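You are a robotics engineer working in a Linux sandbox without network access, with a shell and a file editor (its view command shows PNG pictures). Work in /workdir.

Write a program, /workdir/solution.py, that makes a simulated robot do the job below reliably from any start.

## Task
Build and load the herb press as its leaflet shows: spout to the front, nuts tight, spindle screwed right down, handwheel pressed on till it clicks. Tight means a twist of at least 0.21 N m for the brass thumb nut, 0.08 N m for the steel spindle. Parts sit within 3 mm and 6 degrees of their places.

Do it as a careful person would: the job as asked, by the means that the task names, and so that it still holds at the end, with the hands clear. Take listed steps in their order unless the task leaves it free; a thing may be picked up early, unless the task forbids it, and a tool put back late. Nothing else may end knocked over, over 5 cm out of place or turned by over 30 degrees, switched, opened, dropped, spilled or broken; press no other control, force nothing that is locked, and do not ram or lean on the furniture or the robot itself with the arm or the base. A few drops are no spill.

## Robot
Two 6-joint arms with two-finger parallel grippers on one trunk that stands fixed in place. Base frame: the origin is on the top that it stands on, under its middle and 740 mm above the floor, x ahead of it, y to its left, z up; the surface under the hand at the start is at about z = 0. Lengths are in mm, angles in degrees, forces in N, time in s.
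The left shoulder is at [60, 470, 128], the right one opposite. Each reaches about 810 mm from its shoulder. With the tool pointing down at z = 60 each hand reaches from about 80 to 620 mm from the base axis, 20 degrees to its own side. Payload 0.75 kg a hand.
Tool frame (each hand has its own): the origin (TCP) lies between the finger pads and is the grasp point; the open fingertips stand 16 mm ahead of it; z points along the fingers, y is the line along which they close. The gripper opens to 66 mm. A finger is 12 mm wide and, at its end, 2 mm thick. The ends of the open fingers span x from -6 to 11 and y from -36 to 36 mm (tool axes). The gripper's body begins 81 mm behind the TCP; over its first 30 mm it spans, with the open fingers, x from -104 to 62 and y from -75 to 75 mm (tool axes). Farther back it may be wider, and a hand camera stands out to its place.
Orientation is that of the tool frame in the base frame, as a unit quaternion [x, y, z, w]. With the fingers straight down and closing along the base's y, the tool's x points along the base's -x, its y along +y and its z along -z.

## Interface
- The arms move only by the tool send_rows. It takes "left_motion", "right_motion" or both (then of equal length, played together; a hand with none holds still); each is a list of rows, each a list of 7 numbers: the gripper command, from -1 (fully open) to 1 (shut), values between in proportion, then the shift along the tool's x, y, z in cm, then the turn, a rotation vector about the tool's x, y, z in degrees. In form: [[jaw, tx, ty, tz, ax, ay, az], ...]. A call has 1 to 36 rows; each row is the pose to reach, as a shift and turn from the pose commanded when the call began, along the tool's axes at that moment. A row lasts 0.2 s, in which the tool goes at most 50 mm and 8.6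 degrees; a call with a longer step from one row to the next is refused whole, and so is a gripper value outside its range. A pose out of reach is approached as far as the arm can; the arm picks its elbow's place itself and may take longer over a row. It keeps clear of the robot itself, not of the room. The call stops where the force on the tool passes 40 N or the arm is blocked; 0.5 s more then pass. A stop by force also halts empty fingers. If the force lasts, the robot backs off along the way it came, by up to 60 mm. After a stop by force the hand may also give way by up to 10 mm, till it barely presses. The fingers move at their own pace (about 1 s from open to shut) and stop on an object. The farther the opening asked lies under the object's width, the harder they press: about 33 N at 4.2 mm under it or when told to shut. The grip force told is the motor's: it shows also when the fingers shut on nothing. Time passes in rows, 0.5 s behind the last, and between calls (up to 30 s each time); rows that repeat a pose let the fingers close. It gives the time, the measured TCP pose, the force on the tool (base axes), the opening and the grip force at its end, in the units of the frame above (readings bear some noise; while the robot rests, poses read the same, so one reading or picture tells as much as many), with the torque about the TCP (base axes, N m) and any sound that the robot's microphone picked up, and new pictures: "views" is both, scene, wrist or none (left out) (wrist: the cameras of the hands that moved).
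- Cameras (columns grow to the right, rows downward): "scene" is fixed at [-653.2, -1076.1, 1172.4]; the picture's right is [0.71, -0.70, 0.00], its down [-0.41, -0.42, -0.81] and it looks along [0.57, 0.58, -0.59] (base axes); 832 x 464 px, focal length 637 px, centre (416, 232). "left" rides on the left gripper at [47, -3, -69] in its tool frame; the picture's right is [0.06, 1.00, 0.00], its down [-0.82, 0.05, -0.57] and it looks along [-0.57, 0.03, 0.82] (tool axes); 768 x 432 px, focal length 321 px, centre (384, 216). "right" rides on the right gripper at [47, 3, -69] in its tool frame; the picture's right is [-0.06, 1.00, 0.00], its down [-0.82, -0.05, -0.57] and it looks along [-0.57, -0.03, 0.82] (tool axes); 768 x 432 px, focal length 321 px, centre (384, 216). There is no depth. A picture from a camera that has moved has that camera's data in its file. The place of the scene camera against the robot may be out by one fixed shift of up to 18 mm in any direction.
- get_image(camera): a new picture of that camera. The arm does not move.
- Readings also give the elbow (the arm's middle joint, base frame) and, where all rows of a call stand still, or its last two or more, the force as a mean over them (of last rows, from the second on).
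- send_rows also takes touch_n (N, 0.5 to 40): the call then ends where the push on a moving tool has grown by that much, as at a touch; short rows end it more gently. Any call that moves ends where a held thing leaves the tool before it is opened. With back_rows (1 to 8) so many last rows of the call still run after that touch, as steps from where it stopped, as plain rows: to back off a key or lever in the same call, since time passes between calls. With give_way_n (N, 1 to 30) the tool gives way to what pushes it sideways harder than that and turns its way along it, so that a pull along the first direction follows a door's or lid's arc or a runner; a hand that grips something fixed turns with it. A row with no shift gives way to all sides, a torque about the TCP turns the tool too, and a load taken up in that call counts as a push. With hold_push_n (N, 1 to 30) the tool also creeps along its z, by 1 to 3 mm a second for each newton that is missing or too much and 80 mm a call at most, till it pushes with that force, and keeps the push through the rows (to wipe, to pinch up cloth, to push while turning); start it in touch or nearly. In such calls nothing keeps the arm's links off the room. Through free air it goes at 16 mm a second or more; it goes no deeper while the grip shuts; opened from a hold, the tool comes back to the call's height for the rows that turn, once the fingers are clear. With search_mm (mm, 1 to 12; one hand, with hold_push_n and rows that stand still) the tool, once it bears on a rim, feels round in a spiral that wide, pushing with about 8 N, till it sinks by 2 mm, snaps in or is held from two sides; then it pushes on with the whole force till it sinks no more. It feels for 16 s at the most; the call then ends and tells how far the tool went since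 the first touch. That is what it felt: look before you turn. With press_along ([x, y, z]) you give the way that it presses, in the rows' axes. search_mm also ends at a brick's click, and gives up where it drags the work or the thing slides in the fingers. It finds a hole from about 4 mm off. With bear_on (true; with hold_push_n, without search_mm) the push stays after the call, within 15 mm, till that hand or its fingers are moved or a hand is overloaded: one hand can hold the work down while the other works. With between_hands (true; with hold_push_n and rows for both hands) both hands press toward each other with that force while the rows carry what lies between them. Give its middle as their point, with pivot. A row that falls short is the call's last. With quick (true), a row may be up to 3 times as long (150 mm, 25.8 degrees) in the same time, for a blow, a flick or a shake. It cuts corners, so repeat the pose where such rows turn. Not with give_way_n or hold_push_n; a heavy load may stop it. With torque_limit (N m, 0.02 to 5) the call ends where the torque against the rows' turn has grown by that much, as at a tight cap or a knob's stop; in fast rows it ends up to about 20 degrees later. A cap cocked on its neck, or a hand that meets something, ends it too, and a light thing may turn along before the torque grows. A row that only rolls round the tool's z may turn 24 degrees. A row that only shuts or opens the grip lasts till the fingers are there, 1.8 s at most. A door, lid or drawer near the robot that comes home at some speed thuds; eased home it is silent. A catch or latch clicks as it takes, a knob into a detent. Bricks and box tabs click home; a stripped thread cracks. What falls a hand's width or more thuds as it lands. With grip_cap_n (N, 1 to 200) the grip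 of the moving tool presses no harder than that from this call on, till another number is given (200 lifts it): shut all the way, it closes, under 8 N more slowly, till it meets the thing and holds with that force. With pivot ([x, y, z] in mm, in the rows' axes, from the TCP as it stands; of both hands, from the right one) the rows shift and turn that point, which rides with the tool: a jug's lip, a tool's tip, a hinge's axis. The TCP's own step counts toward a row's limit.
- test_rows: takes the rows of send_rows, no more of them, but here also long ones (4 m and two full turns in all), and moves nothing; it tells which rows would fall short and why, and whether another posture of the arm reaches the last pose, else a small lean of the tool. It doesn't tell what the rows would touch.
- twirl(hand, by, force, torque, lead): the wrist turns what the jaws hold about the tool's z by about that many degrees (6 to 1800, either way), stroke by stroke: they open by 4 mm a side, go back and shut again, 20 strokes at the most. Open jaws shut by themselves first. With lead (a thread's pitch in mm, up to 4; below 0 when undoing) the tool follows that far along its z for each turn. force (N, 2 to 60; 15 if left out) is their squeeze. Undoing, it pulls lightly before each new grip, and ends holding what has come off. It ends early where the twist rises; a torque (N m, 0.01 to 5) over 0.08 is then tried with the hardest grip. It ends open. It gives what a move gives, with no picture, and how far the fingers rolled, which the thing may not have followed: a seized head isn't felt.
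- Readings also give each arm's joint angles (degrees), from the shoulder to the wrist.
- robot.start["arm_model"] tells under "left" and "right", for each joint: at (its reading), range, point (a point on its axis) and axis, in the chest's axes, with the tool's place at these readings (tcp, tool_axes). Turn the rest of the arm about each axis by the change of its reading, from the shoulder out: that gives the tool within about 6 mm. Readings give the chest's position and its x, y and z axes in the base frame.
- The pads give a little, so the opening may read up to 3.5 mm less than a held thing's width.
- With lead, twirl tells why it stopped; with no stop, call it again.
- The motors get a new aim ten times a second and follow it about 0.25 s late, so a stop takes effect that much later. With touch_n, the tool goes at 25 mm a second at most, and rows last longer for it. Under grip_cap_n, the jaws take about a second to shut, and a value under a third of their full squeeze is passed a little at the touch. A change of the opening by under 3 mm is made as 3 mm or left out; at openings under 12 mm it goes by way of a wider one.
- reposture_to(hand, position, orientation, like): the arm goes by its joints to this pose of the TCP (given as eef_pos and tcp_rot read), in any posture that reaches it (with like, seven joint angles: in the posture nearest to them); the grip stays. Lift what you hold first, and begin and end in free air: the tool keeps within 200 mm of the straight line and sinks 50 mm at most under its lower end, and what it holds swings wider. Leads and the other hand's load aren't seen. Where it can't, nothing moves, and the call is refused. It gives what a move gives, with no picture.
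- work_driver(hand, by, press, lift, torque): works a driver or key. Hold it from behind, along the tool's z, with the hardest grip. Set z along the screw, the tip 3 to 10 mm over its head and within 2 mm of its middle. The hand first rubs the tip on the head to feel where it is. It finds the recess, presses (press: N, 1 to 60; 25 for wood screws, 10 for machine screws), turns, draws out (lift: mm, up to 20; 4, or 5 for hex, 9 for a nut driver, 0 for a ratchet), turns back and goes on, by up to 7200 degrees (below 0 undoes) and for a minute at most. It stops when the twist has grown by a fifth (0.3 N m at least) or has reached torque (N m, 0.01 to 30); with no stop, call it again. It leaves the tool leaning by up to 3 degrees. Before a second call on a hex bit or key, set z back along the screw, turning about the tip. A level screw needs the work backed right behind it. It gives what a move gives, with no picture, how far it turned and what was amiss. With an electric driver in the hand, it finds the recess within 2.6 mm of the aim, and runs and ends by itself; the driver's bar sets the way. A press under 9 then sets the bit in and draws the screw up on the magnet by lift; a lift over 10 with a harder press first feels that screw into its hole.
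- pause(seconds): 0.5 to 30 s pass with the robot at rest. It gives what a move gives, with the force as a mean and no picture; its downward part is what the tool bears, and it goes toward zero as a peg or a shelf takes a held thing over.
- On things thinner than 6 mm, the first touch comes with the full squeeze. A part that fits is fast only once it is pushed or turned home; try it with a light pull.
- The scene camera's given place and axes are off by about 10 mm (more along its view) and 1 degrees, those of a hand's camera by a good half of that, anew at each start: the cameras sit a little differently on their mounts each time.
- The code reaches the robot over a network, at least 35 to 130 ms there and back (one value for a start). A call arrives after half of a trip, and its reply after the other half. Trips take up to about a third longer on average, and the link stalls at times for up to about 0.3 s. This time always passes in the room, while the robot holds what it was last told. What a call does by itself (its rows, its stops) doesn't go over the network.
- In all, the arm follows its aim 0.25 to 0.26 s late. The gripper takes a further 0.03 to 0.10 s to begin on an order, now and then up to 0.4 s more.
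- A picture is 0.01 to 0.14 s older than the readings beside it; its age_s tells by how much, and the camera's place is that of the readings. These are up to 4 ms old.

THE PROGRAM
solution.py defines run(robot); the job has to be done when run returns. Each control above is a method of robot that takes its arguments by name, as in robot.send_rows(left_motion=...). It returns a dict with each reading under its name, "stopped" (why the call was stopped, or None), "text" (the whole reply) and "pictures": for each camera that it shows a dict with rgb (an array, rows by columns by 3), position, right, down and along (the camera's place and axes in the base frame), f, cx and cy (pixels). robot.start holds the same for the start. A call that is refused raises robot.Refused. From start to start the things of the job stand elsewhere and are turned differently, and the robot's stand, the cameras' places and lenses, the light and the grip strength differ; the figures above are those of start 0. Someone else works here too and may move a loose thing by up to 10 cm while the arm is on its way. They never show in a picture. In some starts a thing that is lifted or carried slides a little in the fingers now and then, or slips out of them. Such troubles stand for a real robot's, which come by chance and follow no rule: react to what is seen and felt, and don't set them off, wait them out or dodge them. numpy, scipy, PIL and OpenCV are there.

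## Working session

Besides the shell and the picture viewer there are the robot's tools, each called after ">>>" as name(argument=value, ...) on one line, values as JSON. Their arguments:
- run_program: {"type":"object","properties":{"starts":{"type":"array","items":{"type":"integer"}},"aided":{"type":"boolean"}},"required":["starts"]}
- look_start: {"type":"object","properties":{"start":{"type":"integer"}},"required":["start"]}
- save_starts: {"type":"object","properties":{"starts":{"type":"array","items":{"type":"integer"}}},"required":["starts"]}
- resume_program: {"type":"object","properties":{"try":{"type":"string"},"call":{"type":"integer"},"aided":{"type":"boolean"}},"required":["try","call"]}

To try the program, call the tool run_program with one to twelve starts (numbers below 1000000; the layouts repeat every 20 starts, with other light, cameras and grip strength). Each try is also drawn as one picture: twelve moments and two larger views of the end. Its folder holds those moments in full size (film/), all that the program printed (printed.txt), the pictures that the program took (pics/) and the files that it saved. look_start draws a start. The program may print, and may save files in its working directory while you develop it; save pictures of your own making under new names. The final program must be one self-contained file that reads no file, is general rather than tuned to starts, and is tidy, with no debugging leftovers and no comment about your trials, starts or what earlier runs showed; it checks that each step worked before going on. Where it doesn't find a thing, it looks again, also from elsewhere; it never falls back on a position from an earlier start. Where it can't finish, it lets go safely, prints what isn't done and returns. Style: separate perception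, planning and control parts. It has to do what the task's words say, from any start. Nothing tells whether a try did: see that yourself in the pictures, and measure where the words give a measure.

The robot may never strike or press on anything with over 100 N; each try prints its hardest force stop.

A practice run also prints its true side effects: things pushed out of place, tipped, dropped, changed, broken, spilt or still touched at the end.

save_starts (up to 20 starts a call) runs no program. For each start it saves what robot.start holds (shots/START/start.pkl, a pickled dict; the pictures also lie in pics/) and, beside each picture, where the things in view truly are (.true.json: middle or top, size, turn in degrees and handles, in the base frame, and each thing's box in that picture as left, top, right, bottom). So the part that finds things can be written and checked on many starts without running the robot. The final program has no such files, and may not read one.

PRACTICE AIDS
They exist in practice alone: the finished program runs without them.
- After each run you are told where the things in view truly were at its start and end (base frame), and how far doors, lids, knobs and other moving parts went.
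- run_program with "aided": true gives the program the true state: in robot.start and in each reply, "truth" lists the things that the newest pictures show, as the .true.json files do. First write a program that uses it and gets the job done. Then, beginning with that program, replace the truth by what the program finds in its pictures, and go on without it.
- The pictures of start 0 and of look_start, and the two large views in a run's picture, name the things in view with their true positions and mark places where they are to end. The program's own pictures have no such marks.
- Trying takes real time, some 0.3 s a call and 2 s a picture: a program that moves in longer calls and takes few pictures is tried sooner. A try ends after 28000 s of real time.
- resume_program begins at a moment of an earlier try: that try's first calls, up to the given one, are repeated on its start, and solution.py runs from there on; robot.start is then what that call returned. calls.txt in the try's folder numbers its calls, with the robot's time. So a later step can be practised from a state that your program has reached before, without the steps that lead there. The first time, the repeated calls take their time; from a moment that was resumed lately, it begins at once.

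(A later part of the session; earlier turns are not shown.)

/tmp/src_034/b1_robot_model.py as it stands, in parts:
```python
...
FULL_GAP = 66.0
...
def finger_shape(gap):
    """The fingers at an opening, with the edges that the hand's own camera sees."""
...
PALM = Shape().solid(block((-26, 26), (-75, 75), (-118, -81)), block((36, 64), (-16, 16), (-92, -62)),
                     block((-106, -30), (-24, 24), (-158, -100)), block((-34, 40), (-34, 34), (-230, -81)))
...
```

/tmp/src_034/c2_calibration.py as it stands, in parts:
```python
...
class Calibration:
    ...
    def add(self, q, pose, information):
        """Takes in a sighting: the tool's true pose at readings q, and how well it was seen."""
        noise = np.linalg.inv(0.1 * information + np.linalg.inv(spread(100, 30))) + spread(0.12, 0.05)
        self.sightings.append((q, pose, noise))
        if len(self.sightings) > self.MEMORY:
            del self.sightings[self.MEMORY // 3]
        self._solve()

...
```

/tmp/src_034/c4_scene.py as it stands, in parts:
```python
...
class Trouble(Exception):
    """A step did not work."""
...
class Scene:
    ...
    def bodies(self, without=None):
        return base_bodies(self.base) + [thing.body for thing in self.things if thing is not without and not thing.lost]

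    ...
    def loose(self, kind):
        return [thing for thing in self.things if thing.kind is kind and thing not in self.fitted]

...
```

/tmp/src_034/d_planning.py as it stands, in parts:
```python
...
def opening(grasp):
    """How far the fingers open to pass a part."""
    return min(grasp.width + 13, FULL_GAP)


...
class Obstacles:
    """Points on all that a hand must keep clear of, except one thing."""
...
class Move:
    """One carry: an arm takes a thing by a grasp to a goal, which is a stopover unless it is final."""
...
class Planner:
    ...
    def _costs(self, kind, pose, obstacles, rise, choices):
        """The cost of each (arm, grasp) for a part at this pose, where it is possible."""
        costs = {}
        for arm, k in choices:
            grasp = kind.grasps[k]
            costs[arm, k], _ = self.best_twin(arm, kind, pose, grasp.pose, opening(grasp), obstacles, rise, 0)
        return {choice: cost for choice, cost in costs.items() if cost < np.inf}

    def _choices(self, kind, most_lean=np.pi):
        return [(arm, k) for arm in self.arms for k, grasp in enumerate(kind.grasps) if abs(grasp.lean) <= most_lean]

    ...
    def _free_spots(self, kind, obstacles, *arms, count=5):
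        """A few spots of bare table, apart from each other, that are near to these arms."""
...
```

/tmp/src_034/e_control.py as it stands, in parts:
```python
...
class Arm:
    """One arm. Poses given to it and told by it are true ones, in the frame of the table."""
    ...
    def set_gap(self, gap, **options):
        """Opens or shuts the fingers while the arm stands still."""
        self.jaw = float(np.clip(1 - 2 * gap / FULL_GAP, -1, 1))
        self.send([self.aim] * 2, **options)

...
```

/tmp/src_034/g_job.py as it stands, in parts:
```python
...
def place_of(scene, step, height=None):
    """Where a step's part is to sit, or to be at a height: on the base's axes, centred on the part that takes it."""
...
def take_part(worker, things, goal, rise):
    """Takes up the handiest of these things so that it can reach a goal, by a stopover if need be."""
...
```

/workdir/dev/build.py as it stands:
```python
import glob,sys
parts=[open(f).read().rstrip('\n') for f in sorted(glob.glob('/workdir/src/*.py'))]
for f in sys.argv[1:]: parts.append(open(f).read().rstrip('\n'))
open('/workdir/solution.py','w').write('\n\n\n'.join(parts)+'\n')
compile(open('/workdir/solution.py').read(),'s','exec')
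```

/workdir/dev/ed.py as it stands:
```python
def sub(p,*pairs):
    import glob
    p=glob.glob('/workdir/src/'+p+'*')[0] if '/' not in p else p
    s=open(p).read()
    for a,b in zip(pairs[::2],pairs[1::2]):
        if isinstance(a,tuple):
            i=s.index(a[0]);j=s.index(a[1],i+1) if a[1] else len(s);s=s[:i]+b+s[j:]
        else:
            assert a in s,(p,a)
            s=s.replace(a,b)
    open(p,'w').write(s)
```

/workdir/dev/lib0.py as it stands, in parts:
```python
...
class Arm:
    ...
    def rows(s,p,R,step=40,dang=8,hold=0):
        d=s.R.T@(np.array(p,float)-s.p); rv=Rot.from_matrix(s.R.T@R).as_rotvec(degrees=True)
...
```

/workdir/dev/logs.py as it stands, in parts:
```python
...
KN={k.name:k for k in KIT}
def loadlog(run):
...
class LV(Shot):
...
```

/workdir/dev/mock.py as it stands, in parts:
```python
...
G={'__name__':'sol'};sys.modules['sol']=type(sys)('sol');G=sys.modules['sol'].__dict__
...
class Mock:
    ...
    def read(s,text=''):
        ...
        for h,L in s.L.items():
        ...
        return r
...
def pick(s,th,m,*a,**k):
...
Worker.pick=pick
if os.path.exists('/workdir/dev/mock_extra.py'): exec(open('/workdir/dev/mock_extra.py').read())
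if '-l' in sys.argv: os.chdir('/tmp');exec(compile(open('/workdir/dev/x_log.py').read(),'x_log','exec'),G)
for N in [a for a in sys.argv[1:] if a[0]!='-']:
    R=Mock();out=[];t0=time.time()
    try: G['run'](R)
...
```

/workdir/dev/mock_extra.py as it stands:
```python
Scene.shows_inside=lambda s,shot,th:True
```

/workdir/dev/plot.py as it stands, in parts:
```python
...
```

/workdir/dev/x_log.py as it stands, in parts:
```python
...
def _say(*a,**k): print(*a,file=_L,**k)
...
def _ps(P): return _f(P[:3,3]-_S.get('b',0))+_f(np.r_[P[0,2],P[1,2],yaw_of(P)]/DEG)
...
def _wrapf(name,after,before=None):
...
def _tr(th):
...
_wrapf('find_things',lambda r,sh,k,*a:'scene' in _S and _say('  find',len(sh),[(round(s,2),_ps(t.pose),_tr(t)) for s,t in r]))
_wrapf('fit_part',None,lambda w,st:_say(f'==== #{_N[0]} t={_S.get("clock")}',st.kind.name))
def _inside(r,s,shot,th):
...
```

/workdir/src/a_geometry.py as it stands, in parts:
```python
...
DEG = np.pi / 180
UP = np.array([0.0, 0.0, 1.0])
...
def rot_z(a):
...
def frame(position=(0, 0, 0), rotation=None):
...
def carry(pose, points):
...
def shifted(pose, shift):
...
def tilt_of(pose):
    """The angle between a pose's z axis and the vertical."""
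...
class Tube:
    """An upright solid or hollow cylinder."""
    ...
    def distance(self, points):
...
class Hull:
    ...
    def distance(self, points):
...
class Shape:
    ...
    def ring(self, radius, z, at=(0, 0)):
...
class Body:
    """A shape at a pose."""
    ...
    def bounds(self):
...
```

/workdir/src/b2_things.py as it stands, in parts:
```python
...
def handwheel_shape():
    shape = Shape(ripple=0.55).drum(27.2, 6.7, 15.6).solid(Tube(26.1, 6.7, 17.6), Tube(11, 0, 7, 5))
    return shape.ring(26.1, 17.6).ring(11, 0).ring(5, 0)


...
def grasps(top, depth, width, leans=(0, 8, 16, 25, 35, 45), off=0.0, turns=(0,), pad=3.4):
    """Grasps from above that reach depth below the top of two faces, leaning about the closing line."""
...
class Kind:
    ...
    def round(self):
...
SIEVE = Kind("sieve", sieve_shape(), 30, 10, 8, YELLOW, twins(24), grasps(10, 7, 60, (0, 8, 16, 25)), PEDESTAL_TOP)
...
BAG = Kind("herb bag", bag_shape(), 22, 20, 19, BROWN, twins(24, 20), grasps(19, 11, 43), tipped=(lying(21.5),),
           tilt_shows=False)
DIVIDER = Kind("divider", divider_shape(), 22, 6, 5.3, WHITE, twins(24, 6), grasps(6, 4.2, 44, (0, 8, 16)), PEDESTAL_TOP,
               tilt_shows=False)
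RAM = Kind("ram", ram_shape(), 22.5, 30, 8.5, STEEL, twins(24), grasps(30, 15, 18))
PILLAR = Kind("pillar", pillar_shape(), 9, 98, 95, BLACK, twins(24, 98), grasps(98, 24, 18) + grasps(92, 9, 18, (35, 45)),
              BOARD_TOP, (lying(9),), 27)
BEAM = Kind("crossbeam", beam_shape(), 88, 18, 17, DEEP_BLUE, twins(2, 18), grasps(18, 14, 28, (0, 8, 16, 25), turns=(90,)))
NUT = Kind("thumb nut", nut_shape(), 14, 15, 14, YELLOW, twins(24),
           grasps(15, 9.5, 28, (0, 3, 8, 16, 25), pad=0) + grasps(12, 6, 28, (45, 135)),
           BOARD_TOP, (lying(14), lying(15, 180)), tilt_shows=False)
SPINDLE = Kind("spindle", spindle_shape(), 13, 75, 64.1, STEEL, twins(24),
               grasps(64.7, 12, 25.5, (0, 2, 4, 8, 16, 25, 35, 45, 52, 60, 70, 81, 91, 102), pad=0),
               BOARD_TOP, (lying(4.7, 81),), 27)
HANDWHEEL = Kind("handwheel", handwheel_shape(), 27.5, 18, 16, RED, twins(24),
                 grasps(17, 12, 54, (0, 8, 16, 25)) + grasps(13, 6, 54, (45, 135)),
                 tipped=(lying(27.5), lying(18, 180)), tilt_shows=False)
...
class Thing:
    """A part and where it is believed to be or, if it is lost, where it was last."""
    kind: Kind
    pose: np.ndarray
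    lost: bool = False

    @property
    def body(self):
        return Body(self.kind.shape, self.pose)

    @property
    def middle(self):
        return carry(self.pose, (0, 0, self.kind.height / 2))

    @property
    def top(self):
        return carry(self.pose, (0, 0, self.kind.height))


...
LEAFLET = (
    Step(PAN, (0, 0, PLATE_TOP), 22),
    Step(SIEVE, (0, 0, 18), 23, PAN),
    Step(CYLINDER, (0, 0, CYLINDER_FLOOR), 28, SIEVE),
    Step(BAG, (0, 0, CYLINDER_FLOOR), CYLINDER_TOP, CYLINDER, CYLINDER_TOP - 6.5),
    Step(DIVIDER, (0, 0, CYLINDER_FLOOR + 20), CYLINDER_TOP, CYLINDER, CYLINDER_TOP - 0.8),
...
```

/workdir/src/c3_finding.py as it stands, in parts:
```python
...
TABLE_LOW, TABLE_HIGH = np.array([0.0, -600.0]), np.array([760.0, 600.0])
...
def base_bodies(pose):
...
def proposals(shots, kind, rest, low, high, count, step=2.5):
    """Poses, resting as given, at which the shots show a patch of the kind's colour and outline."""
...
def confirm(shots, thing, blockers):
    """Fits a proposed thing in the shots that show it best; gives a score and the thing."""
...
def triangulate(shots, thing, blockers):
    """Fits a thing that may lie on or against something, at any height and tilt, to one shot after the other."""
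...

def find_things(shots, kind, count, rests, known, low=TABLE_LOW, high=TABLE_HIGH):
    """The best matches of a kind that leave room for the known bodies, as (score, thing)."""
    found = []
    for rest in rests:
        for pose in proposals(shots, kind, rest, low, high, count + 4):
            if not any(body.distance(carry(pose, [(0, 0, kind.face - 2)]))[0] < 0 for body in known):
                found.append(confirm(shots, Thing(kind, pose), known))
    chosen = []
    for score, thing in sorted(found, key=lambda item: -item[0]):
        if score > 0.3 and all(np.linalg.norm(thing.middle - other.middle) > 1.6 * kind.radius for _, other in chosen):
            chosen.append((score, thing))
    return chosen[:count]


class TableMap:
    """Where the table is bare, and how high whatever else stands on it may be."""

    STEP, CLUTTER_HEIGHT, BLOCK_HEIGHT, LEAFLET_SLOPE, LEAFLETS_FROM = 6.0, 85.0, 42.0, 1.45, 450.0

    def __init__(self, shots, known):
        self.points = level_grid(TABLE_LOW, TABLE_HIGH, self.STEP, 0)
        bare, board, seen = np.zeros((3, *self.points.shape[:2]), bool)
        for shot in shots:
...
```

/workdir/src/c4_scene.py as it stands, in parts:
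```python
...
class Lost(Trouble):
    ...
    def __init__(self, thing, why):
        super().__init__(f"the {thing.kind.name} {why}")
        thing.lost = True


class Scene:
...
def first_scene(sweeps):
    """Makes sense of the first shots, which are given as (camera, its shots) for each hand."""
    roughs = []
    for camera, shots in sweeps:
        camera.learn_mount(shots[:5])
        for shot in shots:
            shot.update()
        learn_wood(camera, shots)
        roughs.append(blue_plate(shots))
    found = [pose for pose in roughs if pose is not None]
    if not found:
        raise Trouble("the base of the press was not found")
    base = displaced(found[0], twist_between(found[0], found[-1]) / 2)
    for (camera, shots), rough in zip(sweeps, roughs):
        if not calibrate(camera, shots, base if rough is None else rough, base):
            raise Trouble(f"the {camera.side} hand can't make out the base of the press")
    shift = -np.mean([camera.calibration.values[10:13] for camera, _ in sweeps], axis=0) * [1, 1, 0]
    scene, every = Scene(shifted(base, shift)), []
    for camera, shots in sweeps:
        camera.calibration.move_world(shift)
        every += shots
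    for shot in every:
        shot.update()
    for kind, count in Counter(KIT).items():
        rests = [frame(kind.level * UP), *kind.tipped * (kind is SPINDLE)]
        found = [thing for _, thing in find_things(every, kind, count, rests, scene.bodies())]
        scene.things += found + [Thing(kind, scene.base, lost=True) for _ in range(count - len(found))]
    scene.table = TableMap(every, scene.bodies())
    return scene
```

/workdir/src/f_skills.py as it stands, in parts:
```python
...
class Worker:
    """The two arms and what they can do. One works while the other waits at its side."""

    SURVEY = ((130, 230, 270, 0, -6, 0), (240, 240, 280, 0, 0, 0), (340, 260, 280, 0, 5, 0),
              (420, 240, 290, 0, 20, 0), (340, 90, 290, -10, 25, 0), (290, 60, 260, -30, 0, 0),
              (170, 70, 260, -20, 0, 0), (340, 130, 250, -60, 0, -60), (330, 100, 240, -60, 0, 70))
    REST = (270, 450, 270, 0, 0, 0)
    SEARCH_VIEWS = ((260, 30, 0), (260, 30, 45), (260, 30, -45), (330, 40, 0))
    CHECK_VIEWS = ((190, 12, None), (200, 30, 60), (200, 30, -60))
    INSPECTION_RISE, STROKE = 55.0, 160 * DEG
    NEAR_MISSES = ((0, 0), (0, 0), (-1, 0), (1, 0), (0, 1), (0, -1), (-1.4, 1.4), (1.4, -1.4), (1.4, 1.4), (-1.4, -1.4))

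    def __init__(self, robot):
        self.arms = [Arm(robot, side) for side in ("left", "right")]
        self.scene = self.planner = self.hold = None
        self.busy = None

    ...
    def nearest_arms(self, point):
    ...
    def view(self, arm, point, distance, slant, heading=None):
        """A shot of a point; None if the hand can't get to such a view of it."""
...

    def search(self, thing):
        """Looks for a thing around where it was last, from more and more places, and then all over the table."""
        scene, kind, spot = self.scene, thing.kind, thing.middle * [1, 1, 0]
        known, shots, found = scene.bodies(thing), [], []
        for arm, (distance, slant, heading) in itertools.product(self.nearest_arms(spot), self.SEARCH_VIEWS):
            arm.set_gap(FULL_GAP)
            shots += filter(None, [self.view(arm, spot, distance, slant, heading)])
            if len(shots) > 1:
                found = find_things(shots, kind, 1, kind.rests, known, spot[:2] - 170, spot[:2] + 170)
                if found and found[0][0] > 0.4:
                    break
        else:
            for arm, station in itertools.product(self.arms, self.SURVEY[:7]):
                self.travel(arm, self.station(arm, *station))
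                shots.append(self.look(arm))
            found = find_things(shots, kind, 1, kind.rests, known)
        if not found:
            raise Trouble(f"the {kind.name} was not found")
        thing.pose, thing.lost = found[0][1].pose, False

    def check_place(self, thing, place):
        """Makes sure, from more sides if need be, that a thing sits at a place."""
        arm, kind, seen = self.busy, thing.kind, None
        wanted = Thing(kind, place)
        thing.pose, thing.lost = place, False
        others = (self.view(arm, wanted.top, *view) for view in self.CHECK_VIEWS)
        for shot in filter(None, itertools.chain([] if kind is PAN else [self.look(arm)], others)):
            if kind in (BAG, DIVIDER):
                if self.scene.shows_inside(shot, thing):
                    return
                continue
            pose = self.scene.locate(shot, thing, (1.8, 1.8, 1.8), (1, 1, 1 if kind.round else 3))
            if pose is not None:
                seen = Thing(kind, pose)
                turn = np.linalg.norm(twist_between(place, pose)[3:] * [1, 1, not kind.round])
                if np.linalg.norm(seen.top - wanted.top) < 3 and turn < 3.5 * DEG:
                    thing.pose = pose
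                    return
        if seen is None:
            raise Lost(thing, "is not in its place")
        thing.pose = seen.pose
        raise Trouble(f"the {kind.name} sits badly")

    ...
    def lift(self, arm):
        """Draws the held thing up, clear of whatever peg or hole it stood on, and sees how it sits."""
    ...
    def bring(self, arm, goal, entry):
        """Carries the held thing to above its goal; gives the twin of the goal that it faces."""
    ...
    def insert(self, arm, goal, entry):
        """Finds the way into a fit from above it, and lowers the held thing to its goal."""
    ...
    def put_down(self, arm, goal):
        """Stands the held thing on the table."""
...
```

View /workdir/pics/a.png

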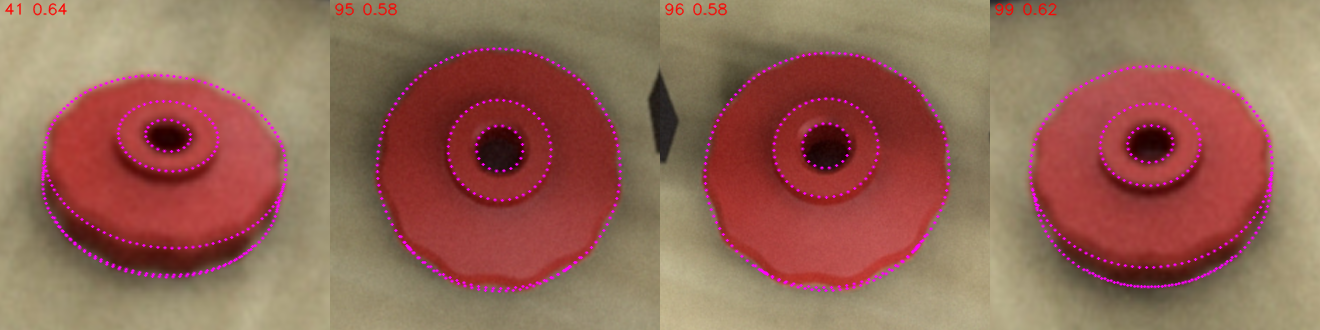

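```bash
cd /workdir && cat > /tmp/e.py <<'E'
import sys;sys.path.insert(0,'dev')
from ed import sub
sub('b2','Tube(11, 0, 7, 5))','Tube(10.8, 0, 7, 4.8))','.ring(11, 0).ring(5, 0)','.ring(10.8, 0).ring(4.8, 0)',
'''    """A part and where it is believed to be or, if it is lost, where it was last."""
    kind: Kind
    pose: np.ndarray
    lost: bool = False
''','''    """A part and where it is believed to be or, if it is lost, where it was last; misses are places where it wasn't."""
    kind: Kind
    pose: np.ndarray
    lost: bool = False
    misses: list = field(default_factory=list)
''')
sub('c3',('def find_things(','class TableMap'),'''def matches(shots, kind, rests, known, count, low, high):
    """Places where a part may rest that leave room for the known bodies, as (score, thing), best first."""
    found = [confirm(shots, Thing(kind, pose), known)
             for rest in rests for pose in proposals(shots, kind, rest, low, high, count)
             if not any(body.distance(carry(pose, [(0, 0, kind.face - 2)]))[0] < 0 for body in known)]
    return sorted(found, key=lambda match: -match[0])


def find_laid_out(shots, kind, count, known):
    """So many parts of a kind, or fewer, that rest as they are laid out for the job."""
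    rests, chosen = [frame(kind.level * UP), *kind.tipped * (kind is SPINDLE)], []
    for score, thing in matches(shots, kind, rests, known, count + 4, TABLE_LOW, TABLE_HIGH):
        if score > 0.3 and all(np.linalg.norm(thing.middle - other.middle) > 1.6 * kind.radius for other in chosen):
            chosen.append(thing)
    return chosen[:count]


def find_stray(shots, lost, known, centre, reach):
    """The likeliest pose, however it rests, of a lost thing within reach of a point, and its score.

    An upside-down part shows all the edges of an upright one and more, so that pose is favoured.
    """
    kind, found = lost.kind, [(0.0, lost.pose)]
    for _, thing in matches(shots, kind, kind.rests, known, 5, centre[:2] - reach, centre[:2] + reach)[:6]:
        free = triangulate(shots, thing, known)
        shift = free.middle - thing.middle
        shift[2] = max(shift[2], -thing.body.bounds[0][2]) * (abs(shift[2]) > 4)
        for trust, option in ((1.0, Thing(kind, shifted(thing.pose, shift))), (0.9, free)):
            score, option = confirm(shots, option, known)
            trust *= 1.05 if option.pose[2, 2] < -0.95 else 1
            trust *= 0.8 ** sum(np.linalg.norm(option.middle - miss) < 12 for miss in lost.misses[:-1])
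            if option.body.bounds[0][2] > -4:
                found.append((trust * score, option.pose))
    return max(found, key=lambda match: match[0])


''')
sub('c4','''        thing.lost = True
''','''        thing.lost = True
        thing.misses.append(thing.middle)
''',
'''        rests = [frame(kind.level * UP), *kind.tipped * (kind is SPINDLE)]
        found = [thing for _, thing in find_things(every, kind, count, rests, scene.bodies())]
''','''        found = find_laid_out(every, kind, count, scene.bodies())
''')
sub('f_','''    SEARCH_VIEWS = ((260, 30, 0), (260, 30, 45), (260, 30, -45), (330, 40, 0))
''','''    SEARCH_SPOTS = tuple(itertools.product((30, 250, 470), (-400, -140, 140, 400), [0]))
    FAR_VIEWS = ((260, 30, 0), (260, 30, 50), (260, 30, -50), (330, 40, 0), (300, 20, None))
    NEAR_VIEWS = ((170, 30, 45), (170, 30, -45), (180, 30, 0), (190, 30, 100), (190, 30, -100), (220, 40, None))
''',
('    def search(','    def check_place('),'''    def views(self, point, choices, count=2):
        """So many shots of a point, from the first of these views that a hand can get to."""
        shots = (self.view(arm, point, *choice) for arm in self.nearest_arms(point) for choice in choices)
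        return list(itertools.islice(filter(None, shots), count))

    def search(self, thing):
        """Looks for a thing around where it was last and then all over the table, and closely at what seems to be it."""
        last, known, shots = thing.pose, self.scene.bodies(thing), []
        spot = thing.middle * [1, 1, 0]
        for arm in self.arms:
            arm.set_gap(FULL_GAP)
        for centre in [spot, *sorted(np.array(self.SEARCH_SPOTS), key=lambda other: np.linalg.norm(other - spot))]:
            shots += self.views(centre, self.FAR_VIEWS)
            for _ in range(2):
                score, thing.pose = find_stray(shots, thing, known, centre, 170)
                if score < 0.28:
                    break
                thing.lost = False
                shots += self.views(thing.middle, self.NEAR_VIEWS)
                score, thing.pose = find_stray(shots, thing, known, thing.middle, 45 + thing.kind.span)
                if score > 0.35:
                    return
                thing.lost = True
            thing.pose = last
        raise Trouble(f"the {thing.kind.name} was not found")

''')
sub('/workdir/dev/x_log.py',('''_wrapf('find_things\'''','''_wrapf('fit_part',None'''),'''_wrapf('find_stray',lambda r,sh,th,*a:_say('  find',len(sh),round(r[0],2),_ps(r[1]),round(tilt_of(r[1])/DEG),_tr(Thing(th.kind,r[1]))))
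''')
E
python3 /tmp/e.py && grep -n -B2 -A3 "^NUT\|^HANDWHEEL" src/b2_things.py | cut -c1-140 | tail -22; cat > /tmp/t.py <<'E'
import sys,time;sys.path.insert(0,'dev')
from logs import *
def show(run,ids,kind,spot):
    P,B=loadlog(run);shots=[LV(P[i]) for i in ids];b=B[:3,3]
    T=[t for i in ids for t in P[i]['truth'] if t['name'].split()[-1]==kind.name.split()[-1]]
    C=[(np.array(t['centre'])+b-[350,round(B[1,3]/50)*50,0],t['tilt']) for t in T];spot=np.array(spot)+b[:2];c,tl=min(C,key=lambda c:np.linalg.norm(c[0][:2]-spot))
    things=[(n,p) for n,p in P[ids[0]]['things']];me=min([i for i,(n,p) in enumerate(things) if n==kind.name],key=lambda i:np.linalg.norm(things[i][1][:2,3]-spot))
    known=base_bodies(B)+[Body(KN[n].shape,p) for i,(n,p) in enumerate(things) if i!=me];t0=time.time()
    s,p=find_stray(shots,Thing(kind,frame()),known,spot,170);t=Thing(kind,p)
    print(run,ids,kind.name,'true tilt',tl,f'{s:.2f}',(t.middle-c).round(1),round(tilt_of(t.pose)/DEG),f'{time.time()-t0:.0f}s')
show('034_start21',(41,42),HANDWHEEL,(-165,44));show('034_start28',(38,39),HANDWHEEL,(-218,190));show('034_start28',(94,95),HANDWHEEL,(-166,116))
show('034_start28',(64,65),SPINDLE,(41,115));show('034_start28',(64,65,66),SPINDLE,(41,115));show('034_start28',(33,34),PILLAR,(69,150));show('034_start21',(26,27),NUT,(34,274))
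show('034_start21',(31,32),PILLAR,(147,165));show('034_start21',(46,47),RAM,(106,-22));show('034_start21',(70,71),SIEVE,(-44,307));show('034_start21',(75,76),DIVIDER,(-32,226));show('034_start21',(80,81),BAG,(61,-256));show('034_start21',(87,88),BEAM,(-169,-60))
show('034_start28',(21,22),NUT,(20,231));show('034_start28',(28,29),PILLAR,(85,276));show('034_start28',(59,60),BAG,(-123,-42))
E
OMP_NUM_THREADS=1 timeout 500 python3 /tmp/t.py
```

```text
174-              BOARD_TOP, (lying(9),), 27)
175-BEAM = Kind("crossbeam", beam_shape(), 88, 18, 17, DEEP_BLUE, twins(2, 18), grasps(18, 14, 28, (0, 8, 16, 25), turns=(90,)))
176:NUT = Kind("thumb nut", nut_shape(), 14, 15, 14, YELLOW, twins(24),
177-           grasps(15, 9.5, 28, (0, 3, 8, 16, 25), pad=0) + grasps(12, 6, 28, (45, 135)),
178-           BOARD_TOP, (lying(14), lying(15, 180)), tilt_shows=False)
179-SPINDLE = Kind("spindle", spindle_shape(), 13, 75, 64.1, STEEL, twins(24),
180-               grasps(64.7, 12, 25.5, (0, 2, 4, 8, 16, 25, 35, 45, 52, 60, 70, 81, 91, 102), pad=0),
181-               BOARD_TOP, (lying(4.7, 81),), 27)
182:HANDWHEEL = Kind("handwheel", handwheel_shape(), 27.5, 18, 16, RED, twins(24),
183-                 grasps(17, 12, 54, (0, 8, 16, 25)) + grasps(13, 6, 54, (45, 135)),
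184-                 tipped=(lying(27.5), lying(18, 180)), tilt_shows=False)
185-KIT = (PAN, BEAM, CYLINDER, SIEVE, HANDWHEEL, BAG, BAG, DIVIDER, RAM, PILLAR, PILLAR, NUT, NUT, SPINDLE)
034_start21 (41, 42) handwheel true tilt 180 0.67 [ 0.2 -1.2 -0.4] 180 4s
034_start28 (38, 39) handwheel true tilt 0 0.59 [0.4 0.7 0. ] 0 4s
034_start28 (94, 95) handwheel true tilt 0 0.65 [0.1 1.  0.8] 0 4s
034_start28 (64, 65) spindle true tilt 65 0.48 [-1.1  0.9  1.3] 65 3s
034_start28 (64, 65, 66) spindle true tilt 65 0.47 [-0.4  0.6  0.5] 64 6s
034_start28 (33, 34) pillar true tilt 90 0.65 [ 0.1 -0.6 -0.2] 90 3s
034_start21 (26, 27) thumb nut true tilt 0 0.60 [-16.3  60.8  -1.8] 0 4s
034_start21 (31, 32) pillar true tilt 90 0.66 [ 1.8 -2.6 -0.2] 90 2s
034_start21 (46, 47) ram true tilt 0 0.63 [-0.2 -0.6  0. ] 0 1s
034_start21 (70, 71) sieve true tilt 0 0.64 [ 0.1 -1.1  0. ] 0 2s
034_start21 (75, 76) divider true tilt 0 0.70 [-0.7 -0.3  0.5] 0 1s
034_start21 (80, 81) herb bag true tilt 0 0.78 [-0.2  0.6  0. ] 0 3s
034_start21 (87, 88) crossbeam true tilt 0 0.76 [ 0.8  0.6 -0.5] 0 3s
034_start28 (21, 22) thumb nut true tilt 0 0.60 [ 0.4  0.  -0.5] 0 4s
034_start28 (28, 29) pillar true tilt 0 0.66 [ 0.6 -0.8  0.4] 0 4s
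034_start28 (59, 60) herb bag true tilt 0 0.76 [ 1.5 -0.   0. ] 0 3s
```

```bash
cd /workdir && cat > dev/x_tip.py <<'E'
_DROP=[None];_did=set()
_pl=Arm._play
def _play(s,rows,**k):
    if _DROP[0] is not None and len(rows)>2:
        n,gap=_DROP[0];_DROP[0]=None;n=min(n,len(rows)-2);s.jaw=float(np.clip(1-2*gap/66,-1,1))
        for r in rows[n:]: r[0]=s.jaw
    return _pl(s,rows,**k)
Arm._play=_play
def _lay(w,th,rest):
    P,k=w.planner,th.kind;ob=Obstacles(w.scene,th);picks=P._costs(k,th.pose,ob,15,P._choices(k));O=[]
    for spot in P._free_spots(k,ob,min(picks,key=picks.get)[0]):
        for y in range(0,360,45):
            r=frame(rotation=rot_z(y*DEG))@rest;pose=shifted(r,spot-carry(r,(0,0,k.height/2))*[1,1,0])
            O+=[(c+picks[ch],ch,pose) for ch,c in P._costs(k,pose,ob,15,picks).items()]
    c,(arm,g),pose=min(O,key=lambda o:o[0]);m=Move(arm,k.grasps[g],pose,False);w.pick(th,m);w.lift(arm);w.put_down(arm,pose)
_fp=fit_part
def fit_part(w,st):
    i=[k for k,s in enumerate(LEAFLET) if s is st][0]
    if i not in _did and i in _PLAN:
        _did.add(i);th=w.scene.loose(st.kind)[0];_say('==== TIPPING',st.kind.name)
        if _PLAN[i]=='drop':
            goal=place_of(w.scene,st,st.release);arm,th=take_part(w,[th],goal,st.entry+6-goal[2,3]);_DROP[0]=3,w.hold.grasp.width+12
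            try: w.bring(arm,goal,st.entry)
            except Trouble: pass
            w.hold=None
        else:
            for rest in st.kind.tipped[:_PLAN[i]]: _lay(w,th,rest)
        th.lost=True
    return _fp(w,st)
_PLAN={2:1,7:'drop',8:1,10:2,11:1,12:'drop',13:2}
E
cat > /tmp/me.py <<'E'
def _fs(shots,lost,known,centre,reach): return .6,lost.pose
G['find_stray']=_fs
G['_say']=lambda *a,**k:None
exec(open('/workdir/dev/x_tip.py').read().replace("7:'drop'","7:1").replace("12:'drop',",""),G)
E
cp /tmp/me.py dev/mock_extra.py; (OMP_NUM_THREADS=1 timeout 550 python3 dev/mock.py 1 6 > /tmp/m1.txt 2>&1 & OMP_NUM_THREADS=1 timeout 550 python3 dev/mock.py 2 14 > /tmp/m2.txt 2>&1; wait); rm dev/mock_extra.py; cat /tmp/m1.txt /tmp/m2.txt
```

```text
Trying again: the herb bag is not in its place.
Trying again: the herb bag is not in its place.
Trying again: the herb bag is not in its place.
Trying again: the herb bag is not in its place.
Trying again: the herb bag is not in its place.
Trying again: the herb bag is not in its place.
Trying again: the herb bag is not in its place.
Trying again: the herb bag is not in its place.
Trying again: the herb bag is not in its place.
Trying again: the herb bag is not in its place.
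Trying again: the herb bag is not in its place.
Stopped: the herb bag is not in its place. Not done: herb bag, divider, herb bag, ram, pillar, pillar, crossbeam, thumb nut, thumb nut, spindle, handwheel.
1 pan:r0 siev:l0 cyli:l45@149,286 cyli:l45 bag:r0 bag:r0 bag:r0 bag:r0 bag:r0 bag:r0 bag:r0 bag:r0 bag:r0 bag:r0 bag:r0 bag:r0 calls 792 pics 287 t 912 cpu 37
Trying again: the herb bag is not in its place.
Trying again: the herb bag is not in its place.
Trying again: the herb bag is not in its place.
Trying again: the herb bag is not in its place.
Trying again: the herb bag is not in its place.
Trying again: the herb bag is not in its place.
Trying again: the herb bag is not in its place.
Trying again: the herb bag is not in its place.
Trying again: the herb bag is not in its place.
Trying again: the herb bag is not in its place.
Trying again: the herb bag is not in its place.
Stopped: the herb bag is not in its place. Not done: herb bag, divider, herb bag, ram, pillar, pillar, crossbeam, thumb nut, thumb nut, spindle, handwheel.
6 pan:r10 siev:l0 cyli:r-16 bag:r16 bag:r16 bag:l0 bag:l0 bag:l0 bag:l0 bag:l0 bag:l0 bag:l0 bag:l0 bag:l0 bag:l0 calls 818 pics 307 t 969 cpu 29
Trying again: the herb bag is not in its place.
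Trying again: the herb bag is not in its place.
Trying again: the herb bag is not in its place.
Trying again: the herb bag is not in its place.
Trying again: the herb bag is not in its place.
Trying again: the herb bag is not in its place.
Trying again: the herb bag is not in its place.
Trying again: the herb bag is not in its place.
Trying again: the herb bag is not in its place.
Trying again: the herb bag is not in its place.
Trying again: the herb bag is not in its place.
Stopped: the herb bag is not in its place. Not done: herb bag, divider, herb bag, ram, pillar, pillar, crossbeam, thumb nut, thumb nut, spindle, handwheel.
2 pan:l-10 siev:l0 cyli:l45@119,229 cyli:l45 bag:r16 bag:r16 bag:l0 bag:l0 bag:l0 bag:l0 bag:l0 bag:l0 bag:l0 bag:l0 bag:l0 bag:l0 calls 848 pics 315 t 1013 cpu 31
Trying again: the herb bag is not in its place.
Trying again: the herb bag is not in its place.
Trying again: the herb bag is not in its place.
Trying again: the herb bag is not in its place.
Trying again: the herb bag is not in its place.
Trying again: the herb bag is not in its place.
Trying again: the herb bag is not in its place.
Trying again: the herb bag is not in its place.
Trying again: the herb bag is not in its place.
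Trying again: the herb bag is not in its place.
Trying again: the herb bag is not in its place.
Stopped: the herb bag is not in its place. Not done: herb bag, divider, herb bag, ram, pillar, pillar, crossbeam, thumb nut, thumb nut, spindle, handwheel.
14 pan:r-10 siev:l0 cyli:r-16 bag:r16 bag:l16 bag:l0 bag:l0 bag:l0 bag:l0 bag:l0 bag:l0 bag:l0 bag:l0 bag:l0 bag:l0 calls 826 pics 310 t 981 cpu 29
```

```bash
cd /workdir && python3 - <<'E'
import sys;sys.path.insert(0,'dev')
from ed import sub
sub('/workdir/dev/mock.py',"if os.path.exists('/workdir/dev/mock_extra.py'): exec(open('/workdir/dev/mock_extra.py').read())","""Scene.shows_inside=lambda s,shot,th:True
G['find_stray']=lambda shots,lost,*a:(.6,lost.pose)
if '-t' in sys.argv:
    G['_say']=lambda *a,**k:None
    exec(open('/workdir/dev/x_tip.py').read().replace("7:'drop'","7:1").replace("12:'drop',",""),G)""","    R=Mock();","    G.get('_did',set()).clear();R=Mock();")
E
(OMP_NUM_THREADS=1 timeout 550 python3 dev/mock.py -t 1 6 > /tmp/m1.txt 2>&1 & OMP_NUM_THREADS=1 timeout 550 python3 dev/mock.py -t 2 14 > /tmp/m2.txt 2>&1; wait); cat /tmp/m1.txt /tmp/m2.txt | uniq -c
```

```text
      1 Traceback (most recent call last):
      1   File "/workdir/dev/mock.py", line 48, in <module>
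      1     try: G['run'](R)
      1          ~~~~~~~~^^^
      1   File "/workdir/src/g_job.py", line 83, in run
      1     persist(fit_part, worker, steps[0])
      1     ~~~~~~~^^^^^^^^^^^^^^^^^^^^^^^^^^^^
      1   File "/workdir/src/g_job.py", line 71, in persist
      1     return action(worker, *arguments)
      1   File "<string>", line 27, in fit_part
      1   File "<string>", line 15, in _lay
      1 ValueError: min() iterable argument is empty
      1 
      1 1 pan:r0 siev:l0 cyli:l45@149,286 cyli:l45 bag:r0 divi:l0 bag:r0 ram:r16 pill:l-45@61,220 pill:l0 pill:l-45@61,220 pill:l-45 cros:r8 nut:l-45@165,20 calls 403 pics 106 t 478 cpu 8
      1 Traceback (most recent call last):
      1   File "/workdir/dev/mock.py", line 48, in <module>
      1     try: G['run'](R)
      1          ~~~~~~~~^^^
      1   File "/workdir/src/g_job.py", line 83, in run
      1     persist(fit_part, worker, steps[0])
      1     ~~~~~~~^^^^^^^^^^^^^^^^^^^^^^^^^^^^
      1   File "/workdir/src/g_job.py", line 71, in persist
      1     return action(worker, *arguments)
      1   File "<string>", line 27, in fit_part
      1   File "<string>", line 15, in _lay
      1 ValueError: min() iterable argument is empty
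      1 
      1 6 pan:r10 siev:l0 cyli:r-45@266,-221 cyli:r45 bag:r16 divi:l0 bag:r16 ram:l8 pill:l45@200,359 pill:l0 pill:l45@200,359 pill:l45 cros:l-25 nut:l-45@180,260 calls 397 pics 106 t 463 cpu 8
      1 Traceback (most recent call last):
      1   File "/workdir/dev/mock.py", line 48, in <module>
      1     try: G['run'](R)
      1          ~~~~~~~~^^^
      1   File "/workdir/src/g_job.py", line 83, in run
      1     persist(fit_part, worker, steps[0])
      1     ~~~~~~~^^^^^^^^^^^^^^^^^^^^^^^^^^^^
      1   File "/workdir/src/g_job.py", line 71, in persist
      1     return action(worker, *arguments)
      1   File "<string>", line 27, in fit_part
      1   File "<string>", line 15, in _lay
      1 ValueError: min() iterable argument is empty
      1 
      1 2 pan:l-10 siev:l0 cyli:l45@119,229 cyli:l45 bag:r16 divi:l0 bag:r16 ram:r16 pill:l-45@61,235 pill:l0 pill:l-45@61,235 pill:l-45 cros:l8 nut:l-45@210,245 calls 401 pics 106 t 482 cpu 8
      1 Traceback (most recent call last):
      1   File "/workdir/dev/mock.py", line 48, in <module>
      1     try: G['run'](R)
      1          ~~~~~~~~^^^
      1   File "/workdir/src/g_job.py", line 83, in run
      1     persist(fit_part, worker, steps[0])
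      1     ~~~~~~~^^^^^^^^^^^^^^^^^^^^^^^^^^^^
      1   File "/workdir/src/g_job.py", line 71, in persist
      1     return action(worker, *arguments)
      1   File "<string>", line 27, in fit_part
      1   File "<string>", line 15, in _lay
      1 ValueError: min() iterable argument is empty
      1 
      1 14 pan:r-10 siev:l0 cyli:r45@245,-305 cyli:r45 bag:r16 divi:l0 bag:l16 ram:r16 pill:l-45@90,35 pill:l0 pill:l-45@90,35 pill:l-45 cros:l-8 nut:l-45@225,275 calls 399 pics 106 t 464 cpu 8
```

```bash
cd /workdir && sed -i 's/grasps(12, 6, 28, (45, 135))/grasps(10, 5, 28, (45, 135))/' src/b2_things.py && sed -i "s/_PLAN={2:1,7:'drop',8:1,/_PLAN={2:1,7:'drop',8:1,/" dev/x_tip.py; (OMP_NUM_THREADS=1 timeout 550 python3 dev/mock.py -t 1 6 > /tmp/m1.txt 2>&1 & OMP_NUM_THREADS=1 timeout 550 python3 dev/mock.py -t 2 14 > /tmp/m2.txt 2>&1; wait); cat /tmp/m1.txt /tmp/m2.txt | uniq -c
```

```text
      1 Traceback (most recent call last):
      1   File "/workdir/dev/mock.py", line 48, in <module>
      1     try: G['run'](R)
      1          ~~~~~~~~^^^
      1   File "/workdir/src/g_job.py", line 83, in run
      1     persist(fit_part, worker, steps[0])
      1     ~~~~~~~^^^^^^^^^^^^^^^^^^^^^^^^^^^^
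      1   File "/workdir/src/g_job.py", line 71, in persist
      1     return action(worker, *arguments)
      1   File "<string>", line 27, in fit_part
      1   File "<string>", line 15, in _lay
      1 ValueError: min() iterable argument is empty
      1 
      1 1 pan:r0 siev:l0 cyli:l45@149,286 cyli:l45 bag:r0 divi:l0 bag:r0 ram:r16 pill:l-45@61,220 pill:l0 pill:l-45@61,220 pill:l-45 cros:r8 nut:l-45@165,20 calls 403 pics 106 t 478 cpu 8
      1 Traceback (most recent call last):
      1   File "/workdir/dev/mock.py", line 48, in <module>
      1     try: G['run'](R)
      1          ~~~~~~~~^^^
      1   File "/workdir/src/g_job.py", line 83, in run
      1     persist(fit_part, worker, steps[0])
      1     ~~~~~~~^^^^^^^^^^^^^^^^^^^^^^^^^^^^
      1   File "/workdir/src/g_job.py", line 71, in persist
      1     return action(worker, *arguments)
      1   File "<string>", line 27, in fit_part
      1   File "<string>", line 15, in _lay
      1 ValueError: min() iterable argument is empty
      1 
      1 6 pan:r10 siev:l0 cyli:r-45@266,-221 cyli:r45 bag:r16 divi:l0 bag:r16 ram:l8 pill:l45@200,359 pill:l0 pill:l45@200,359 pill:l45 cros:l-25 nut:l-45@180,260 calls 397 pics 106 t 463 cpu 8
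      1 Traceback (most recent call last):
      1   File "/workdir/dev/mock.py", line 48, in <module>
      1     try: G['run'](R)
      1          ~~~~~~~~^^^
      1   File "/workdir/src/g_job.py", line 83, in run
      1     persist(fit_part, worker, steps[0])
      1     ~~~~~~~^^^^^^^^^^^^^^^^^^^^^^^^^^^^
      1   File "/workdir/src/g_job.py", line 71, in persist
      1     return action(worker, *arguments)
      1   File "<string>", line 27, in fit_part
      1   File "<string>", line 15, in _lay
      1 ValueError: min() iterable argument is empty
      1 
      1 2 pan:l-10 siev:l0 cyli:l45@119,229 cyli:l45 bag:r16 divi:l0 bag:r16 ram:r16 pill:l-45@61,235 pill:l0 pill:l-45@61,235 pill:l-45 cros:l8 nut:l-45@210,290 calls 401 pics 106 t 481 cpu 9
      1 Traceback (most recent call last):
      1   File "/workdir/dev/mock.py", line 48, in <module>
      1     try: G['run'](R)
      1          ~~~~~~~~^^^
      1   File "/workdir/src/g_job.py", line 83, in run
      1     persist(fit_part, worker, steps[0])
      1     ~~~~~~~^^^^^^^^^^^^^^^^^^^^^^^^^^^^
      1   File "/workdir/src/g_job.py", line 71, in persist
      1     return action(worker, *arguments)
      1   File "<string>", line 27, in fit_part
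      1   File "<string>", line 15, in _lay
      1 ValueError: min() iterable argument is empty
      1 
      1 14 pan:r-10 siev:l0 cyli:r45@245,-305 cyli:r45 bag:r16 divi:l0 bag:l16 ram:r16 pill:l-45@90,35 pill:l0 pill:l-45@90,35 pill:l-45 cros:l-8 nut:l-45@225,275 calls 399 pics 106 t 464 cpu 8
```

```bash
cd /workdir && cat > /tmp/t.py <<'E'
import sys;sys.path.insert(0,'dev')
from core import *
for k in (NUT,HANDWHEEL,PILLAR):
  for r in (frame(),*k.tipped):
    o=[]
    for g in k.grasps:
        T=min([r@t@g.pose for t in k.twins],key=lambda T:T[2,2]+abs(T[2,1]))
        if T[2,2]<-.45:o.append(f"{g.lean/DEG:.0f}:{Body(finger_shape(round(opening(g))),T).bounds[0][2]:.1f}/{Body(PALM,T).bounds[0][2]:.0f}")
    print(k.name,round(tilt_of(r)/DEG),*o)
E
OMP_NUM_THREADS=1 timeout 100 python3 /tmp/t.py
```

```text
thumb nut 0 -25:5.3/66 -16:5.3/88 -8:5.3/88 -3:5.4/85 0:5.5/84 3:5.1/80 8:4.4/74 16:3.4/63 25:2.4/50 -45:2.3/10 45:2.2/18
thumb nut 90 -135:8.8/17 -45:8.7/25 45:8.8/17 135:8.7/25
thumb nut 180 -135:2.2/18 135:2.3/10
handwheel 0 -25:3.5/64 -16:3.9/87 -8:4.4/87 0:5.0/83 8:4.4/74 16:3.9/64 25:3.4/51 -45:4.4/13 45:4.3/20
handwheel 90 -135:21.9/30 -45:21.8/38 45:21.9/30 135:21.8/38
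handwheel 180 -135:2.3/18 135:2.4/11
pillar 0 -45:74.0/82 -35:73.4/108 -25:73.1/134 -16:73.1/156 -8:73.4/156 0:74.0/152 8:73.4/143 16:73.1/133 25:73.0/120 35:73.3/105 45:74.0/90 -45:80.9/89 -35:81.0/116 35:80.9/113 45:80.8/97
pillar 90 -45:-3.0/13 -35:-2.0/-3 35:-1.9/-21 45:-3.0/5 -45:2.3/18 -35:2.3/2 35:2.4/-17 45:2.4/10
```

```bash
cd /workdir && python3 - <<'E'
import sys;sys.path.insert(0,'dev')
from ed import sub
sub('/workdir/dev/x_tip.py',"            O+=[(c+picks[ch],ch,pose)","            more=min(P._costs(k,pose,ob,15,[c for c in P._choices(k) if abs(k.grasps[c[1]].lean)>2]).values(),default=99) if k in (NUT,HANDWHEEL) else 0\n            O+=[(more+c+picks[ch],ch,pose)")
E
(OMP_NUM_THREADS=1 timeout 550 python3 dev/mock.py -t 1 6 > /tmp/m1.txt 2>&1 & OMP_NUM_THREADS=1 timeout 550 python3 dev/mock.py -t 2 14 > /tmp/m2.txt 2>&1; wait); cat /tmp/m1.txt /tmp/m2.txt | uniq -c | grep -v '^ *1  '
```

```text
      1 The press is built and loaded.
      1 1 pan:r0 siev:l0 cyli:l45@149,286 cyli:l45 bag:r0 divi:l0 bag:r0 ram:r16 pill:l-45@61,220 pill:l0 pill:l-45@61,220 pill:l-45 cros:r8 nut:l45@215,32 nut:r-135@170,25 nut:l0 nut:l0 nut:r-135@280,-265 nut:r-45 nut:r0 spin:l8 spin:l4 hand:l45@215,136 hand:l-135@200,100 hand:r-135@200,-44 hand:l45 calls 767 pics 186 t 991 cpu 21
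      1 The press is built and loaded.
      1 6 pan:r10 siev:l0 cyli:r-45@266,-221 cyli:r45 bag:r16 divi:l0 bag:r16 ram:l8 pill:l45@200,359 pill:l0 pill:l45@200,359 pill:l45 cros:l-25 nut:l-45@215,2 nut:r-135@200,55 nut:l0 nut:l0 nut:r-135@245,-162 nut:r-45 nut:r0 spin:l0 spin:l0 hand:l45@215,199 hand:l-135@200,130 hand:r-135@200,1 hand:l45 calls 766 pics 186 t 984 cpu 19
      1 The press is built and loaded.
      1 2 pan:l-10 siev:l0 cyli:l45@119,229 cyli:l45 bag:r16 divi:l0 bag:r16 ram:r16 pill:l-45@61,235 pill:l0 pill:l-45@61,235 pill:l-45 cros:l8 nut:l-45@215,242 nut:l-135@215,250 nut:l0 nut:l0 nut:l-135@215,242 nut:l-45 nut:r0 spin:l0 spin:l0 hand:l45@215,184 hand:l-135@200,115 hand:r-135@200,1 hand:l45 calls 764 pics 186 t 985 cpu 20
      1 The press is built and loaded.
      1 14 pan:r-10 siev:l0 cyli:r45@245,-305 cyli:r45 bag:r16 divi:l0 bag:l16 ram:r16 pill:l-45@90,35 pill:l0 pill:l-45@90,35 pill:l-45 cros:l-8 nut:l-45@230,272 nut:l-135@215,100 nut:l0 nut:l0 nut:r-135@245,-192 nut:r-45 nut:r0 spin:l0 spin:l0 hand:l45@215,184 hand:l-135@200,115 hand:r-135@200,-14 hand:l45 calls 764 pics 186 t 970 cpu 20
```

```bash
cd /workdir && python3 - <<'E'
import sys;sys.path.insert(0,'dev')
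from ed import sub
sub('/workdir/dev/x_tip.py',"_PLAN={2:1,7:'drop',8:1,10:2,11:1,12:'drop',13:2}","_PLAN={2:1,7:'drop',10:2,12:'drop',13:2}")
E
python3 dev/build.py dev/x_log.py dev/x_state.py dev/x_tip.py
```

```text
(no output)
```

>>> run_program(starts=[1,6], aided=true)

```text
start 1: the program ran to its end; ended at 1870 s after 662 calls; force stops 0; side effects: none; picture: runs/035_start1/film.png
truly, at the start (base frame, mm): drip pan middle [245.0, -232.0, 10.0], turned -160.0 degrees; brass sieve middle [306.0, 306.0, 27.0], turned -81.0 degrees; perforated cylinder middle [106.0, 23.0, 30.0], turned -101.0 degrees; herb bag middle [397.0, -267.0, 10.0], turned 109.0 degrees; white divider middle [318.0, 227.0, 25.0], turned -81.0 degrees; herb bag middle [368.0, -176.0, 10.0], turned -155.0 degrees; steel ram middle [468.0, -10.0, 15.0], turned 61.0 degrees; black pillar middle [441.0, 326.0, 59.0], turned -81.0 degrees; black pillar middle [450.0, 270.0, 59.0], turned -81.0 degrees; blue crossbeam middle [182.0, -58.0, 9.0], turned -10.0 degrees; brass thumb nut middle [370.0, 331.0, 18.0], turned 69.0 degrees; brass thumb nut middle [384.0, 274.0, 18.0], turned -81.0 degrees; steel spindle middle [400.0, 222.0, 47.0], turned -81.0 degrees; red handwheel middle [183.0, 135.0, 9.0], turned -26.0 degrees; green sprayer middle [280.0, -455.0, 46.0], turned -59.0 degrees; wooden parts board middle [374.0, 270.0, 20.0], turned -81.0 degrees
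truly, at the end (base frame, mm): drip pan middle [339.0, 0.0, 24.0], turned -89.0 degrees; brass sieve middle [350.0, 1.0, 23.0], turned 174.0 degrees; perforated cylinder middle [141.0, 250.0, 25.0], turned 45.0 degrees; herb bag middle [397.0, -267.0, 10.0], turned 109.0 degrees; herb bag middle [368.0, -176.0, 10.0], turned -155.0 degrees; steel ram middle [468.0, -10.0, 15.0], turned 61.0 degrees; black pillar middle [441.0, 326.0, 59.0], turned -81.0 degrees; black pillar middle [450.0, 270.0, 59.0], turned -81.0 degrees; blue crossbeam middle [182.0, -58.0, 9.0], turned -10.0 degrees; brass thumb nut middle [370.0, 331.0, 18.0], turned 69.0 degrees; steel spindle middle [400.0, 222.0, 47.0], turned -81.0 degrees; red handwheel middle [183.0, 135.0, 9.0], turned -26.0 degrees; green sprayer middle [280.0, -455.0, 46.0], turned -59.0 degrees; green sprayer middle [230.0, -455.0, 46.0], turned 34.0 degrees; green sprayer middle [280.0, -505.0, 46.0], turned -28.0 degrees; green sprayer middle [230.0, -505.0, 46.0], turned 65.0 degrees
Trying again: the right arm was stopped: None.
Trying again: the right arm was stopped: None.
Trying again: the right arm was stopped: None.
Trying again: the right arm was stopped: None.
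Trying again: the right arm was stopped: None.
Trying again: the right arm was stopped: None.
Trying again: the right arm was stopped: None.
Trying again: the right arm was stopped: None.
Trying again: the right arm was stopped: None.
Trying again: the right arm was stopped: None.
Trying again: the right arm was stopped: None.
Stopped: the right arm was stopped: None. Not done: cylinder, herb bag, divider, herb bag, ram, pillar, pillar, crossbeam, thumb nut, thumb nut, spindle, handwheel.

start 6: the program ran to its end; ended at 1116 s after 475 calls; force stops 0; side effects: none; picture: runs/035_start6/film.png
truly, at the start (base frame, mm): drip pan middle [251.0, -208.0, 10.0], turned -121.0 degrees; brass sieve middle [334.0, 355.0, 27.0], turned -93.0 degrees; perforated cylinder middle [330.0, -324.0, 30.0], turned -93.0 degrees; herb bag middle [378.0, -180.0, 10.0], turned -112.0 degrees; white divider middle [330.0, 275.0, 25.0], turned -93.0 degrees; herb bag middle [541.0, -202.0, 10.0], turned -27.0 degrees; steel ram middle [241.0, -75.0, 15.0], turned 10.0 degrees; black pillar middle [471.0, 347.0, 59.0], turned -93.0 degrees; black pillar middle [468.0, 290.0, 59.0], turned -93.0 degrees; blue crossbeam middle [99.0, 134.0, 9.0], turned -118.0 degrees; brass thumb nut middle [407.0, 357.0, 18.0], turned -93.0 degrees; brass thumb nut middle [404.0, 308.0, 18.0], turned -93.0 degrees; steel spindle middle [409.0, 253.0, 47.0], turned -93.0 degrees; red handwheel middle [216.0, 166.0, 9.0], turned 114.0 degrees; wooden parts board middle [394.0, 306.0, 20.0], turned -93.0 degrees; press leaflet middle [640.0, 111.0, 133.0], turned -90.0 degrees
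truly, at the end (base frame, mm): drip pan middle [339.0, 49.0, 24.0], turned -89.0 degrees; brass sieve middle [349.0, 49.0, 23.0], turned -134.0 degrees; perforated cylinder middle [237.0, -348.0, 25.0], turned 8.0 degrees; herb bag middle [378.0, -180.0, 10.0], turned -112.0 degrees; white divider middle [330.0, 275.0, 25.0], turned -93.0 degrees; herb bag middle [541.0, -202.0, 10.0], turned -27.0 degrees; steel ram middle [241.0, -75.0, 15.0], turned 10.0 degrees; blue crossbeam middle [99.0, 134.0, 9.0], turned -118.0 degrees; brass thumb nut middle [407.0, 357.0, 18.0], turned -93.0 degrees; steel spindle middle [409.0, 253.0, 47.0], turned -93.0 degrees; red handwheel middle [216.0, 166.0, 9.0], turned 114.0 degrees; green sprayer middle [280.0, -455.0, 46.0], turned -28.0 degrees; green sprayer middle [230.0, -455.0, 46.0], turned 65.0 degrees; green sprayer middle [280.0, -405.0, 46.0], turned -59.0 degrees; green sprayer middle [230.0, -405.0, 46.0], turned 34.0 degrees; green sprayer middle [280.0, -505.0, 46.0], turned 3.0 degrees
Trying again: the drip pan slipped from the fingers.
Trying again: the sieve slipped from the fingers.
Trying again: the sieve slipped from the fingers.
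Trying again: the cylinder slipped from the fingers.
Trying again: the right arm was stopped: None.
Trying again: the right arm was stopped: None.
Trying again: the right arm was stopped: None.
Trying again: the right arm was stopped: None.
Trying again: the right arm was stopped: None.
Trying again: the right arm was stopped: None.
Trying again: the right arm was stopped: None.
Trying again: the right arm was stopped: None.
Trying again: the right arm was stopped: None.
Trying again: the right arm was stopped: None.
Stopped: the right arm was stopped: None. Not done: cylinder, herb bag, divider, herb bag, ram, pillar, pillar, crossbeam, thumb nut, thumb nut, spindle, handwheel.
```

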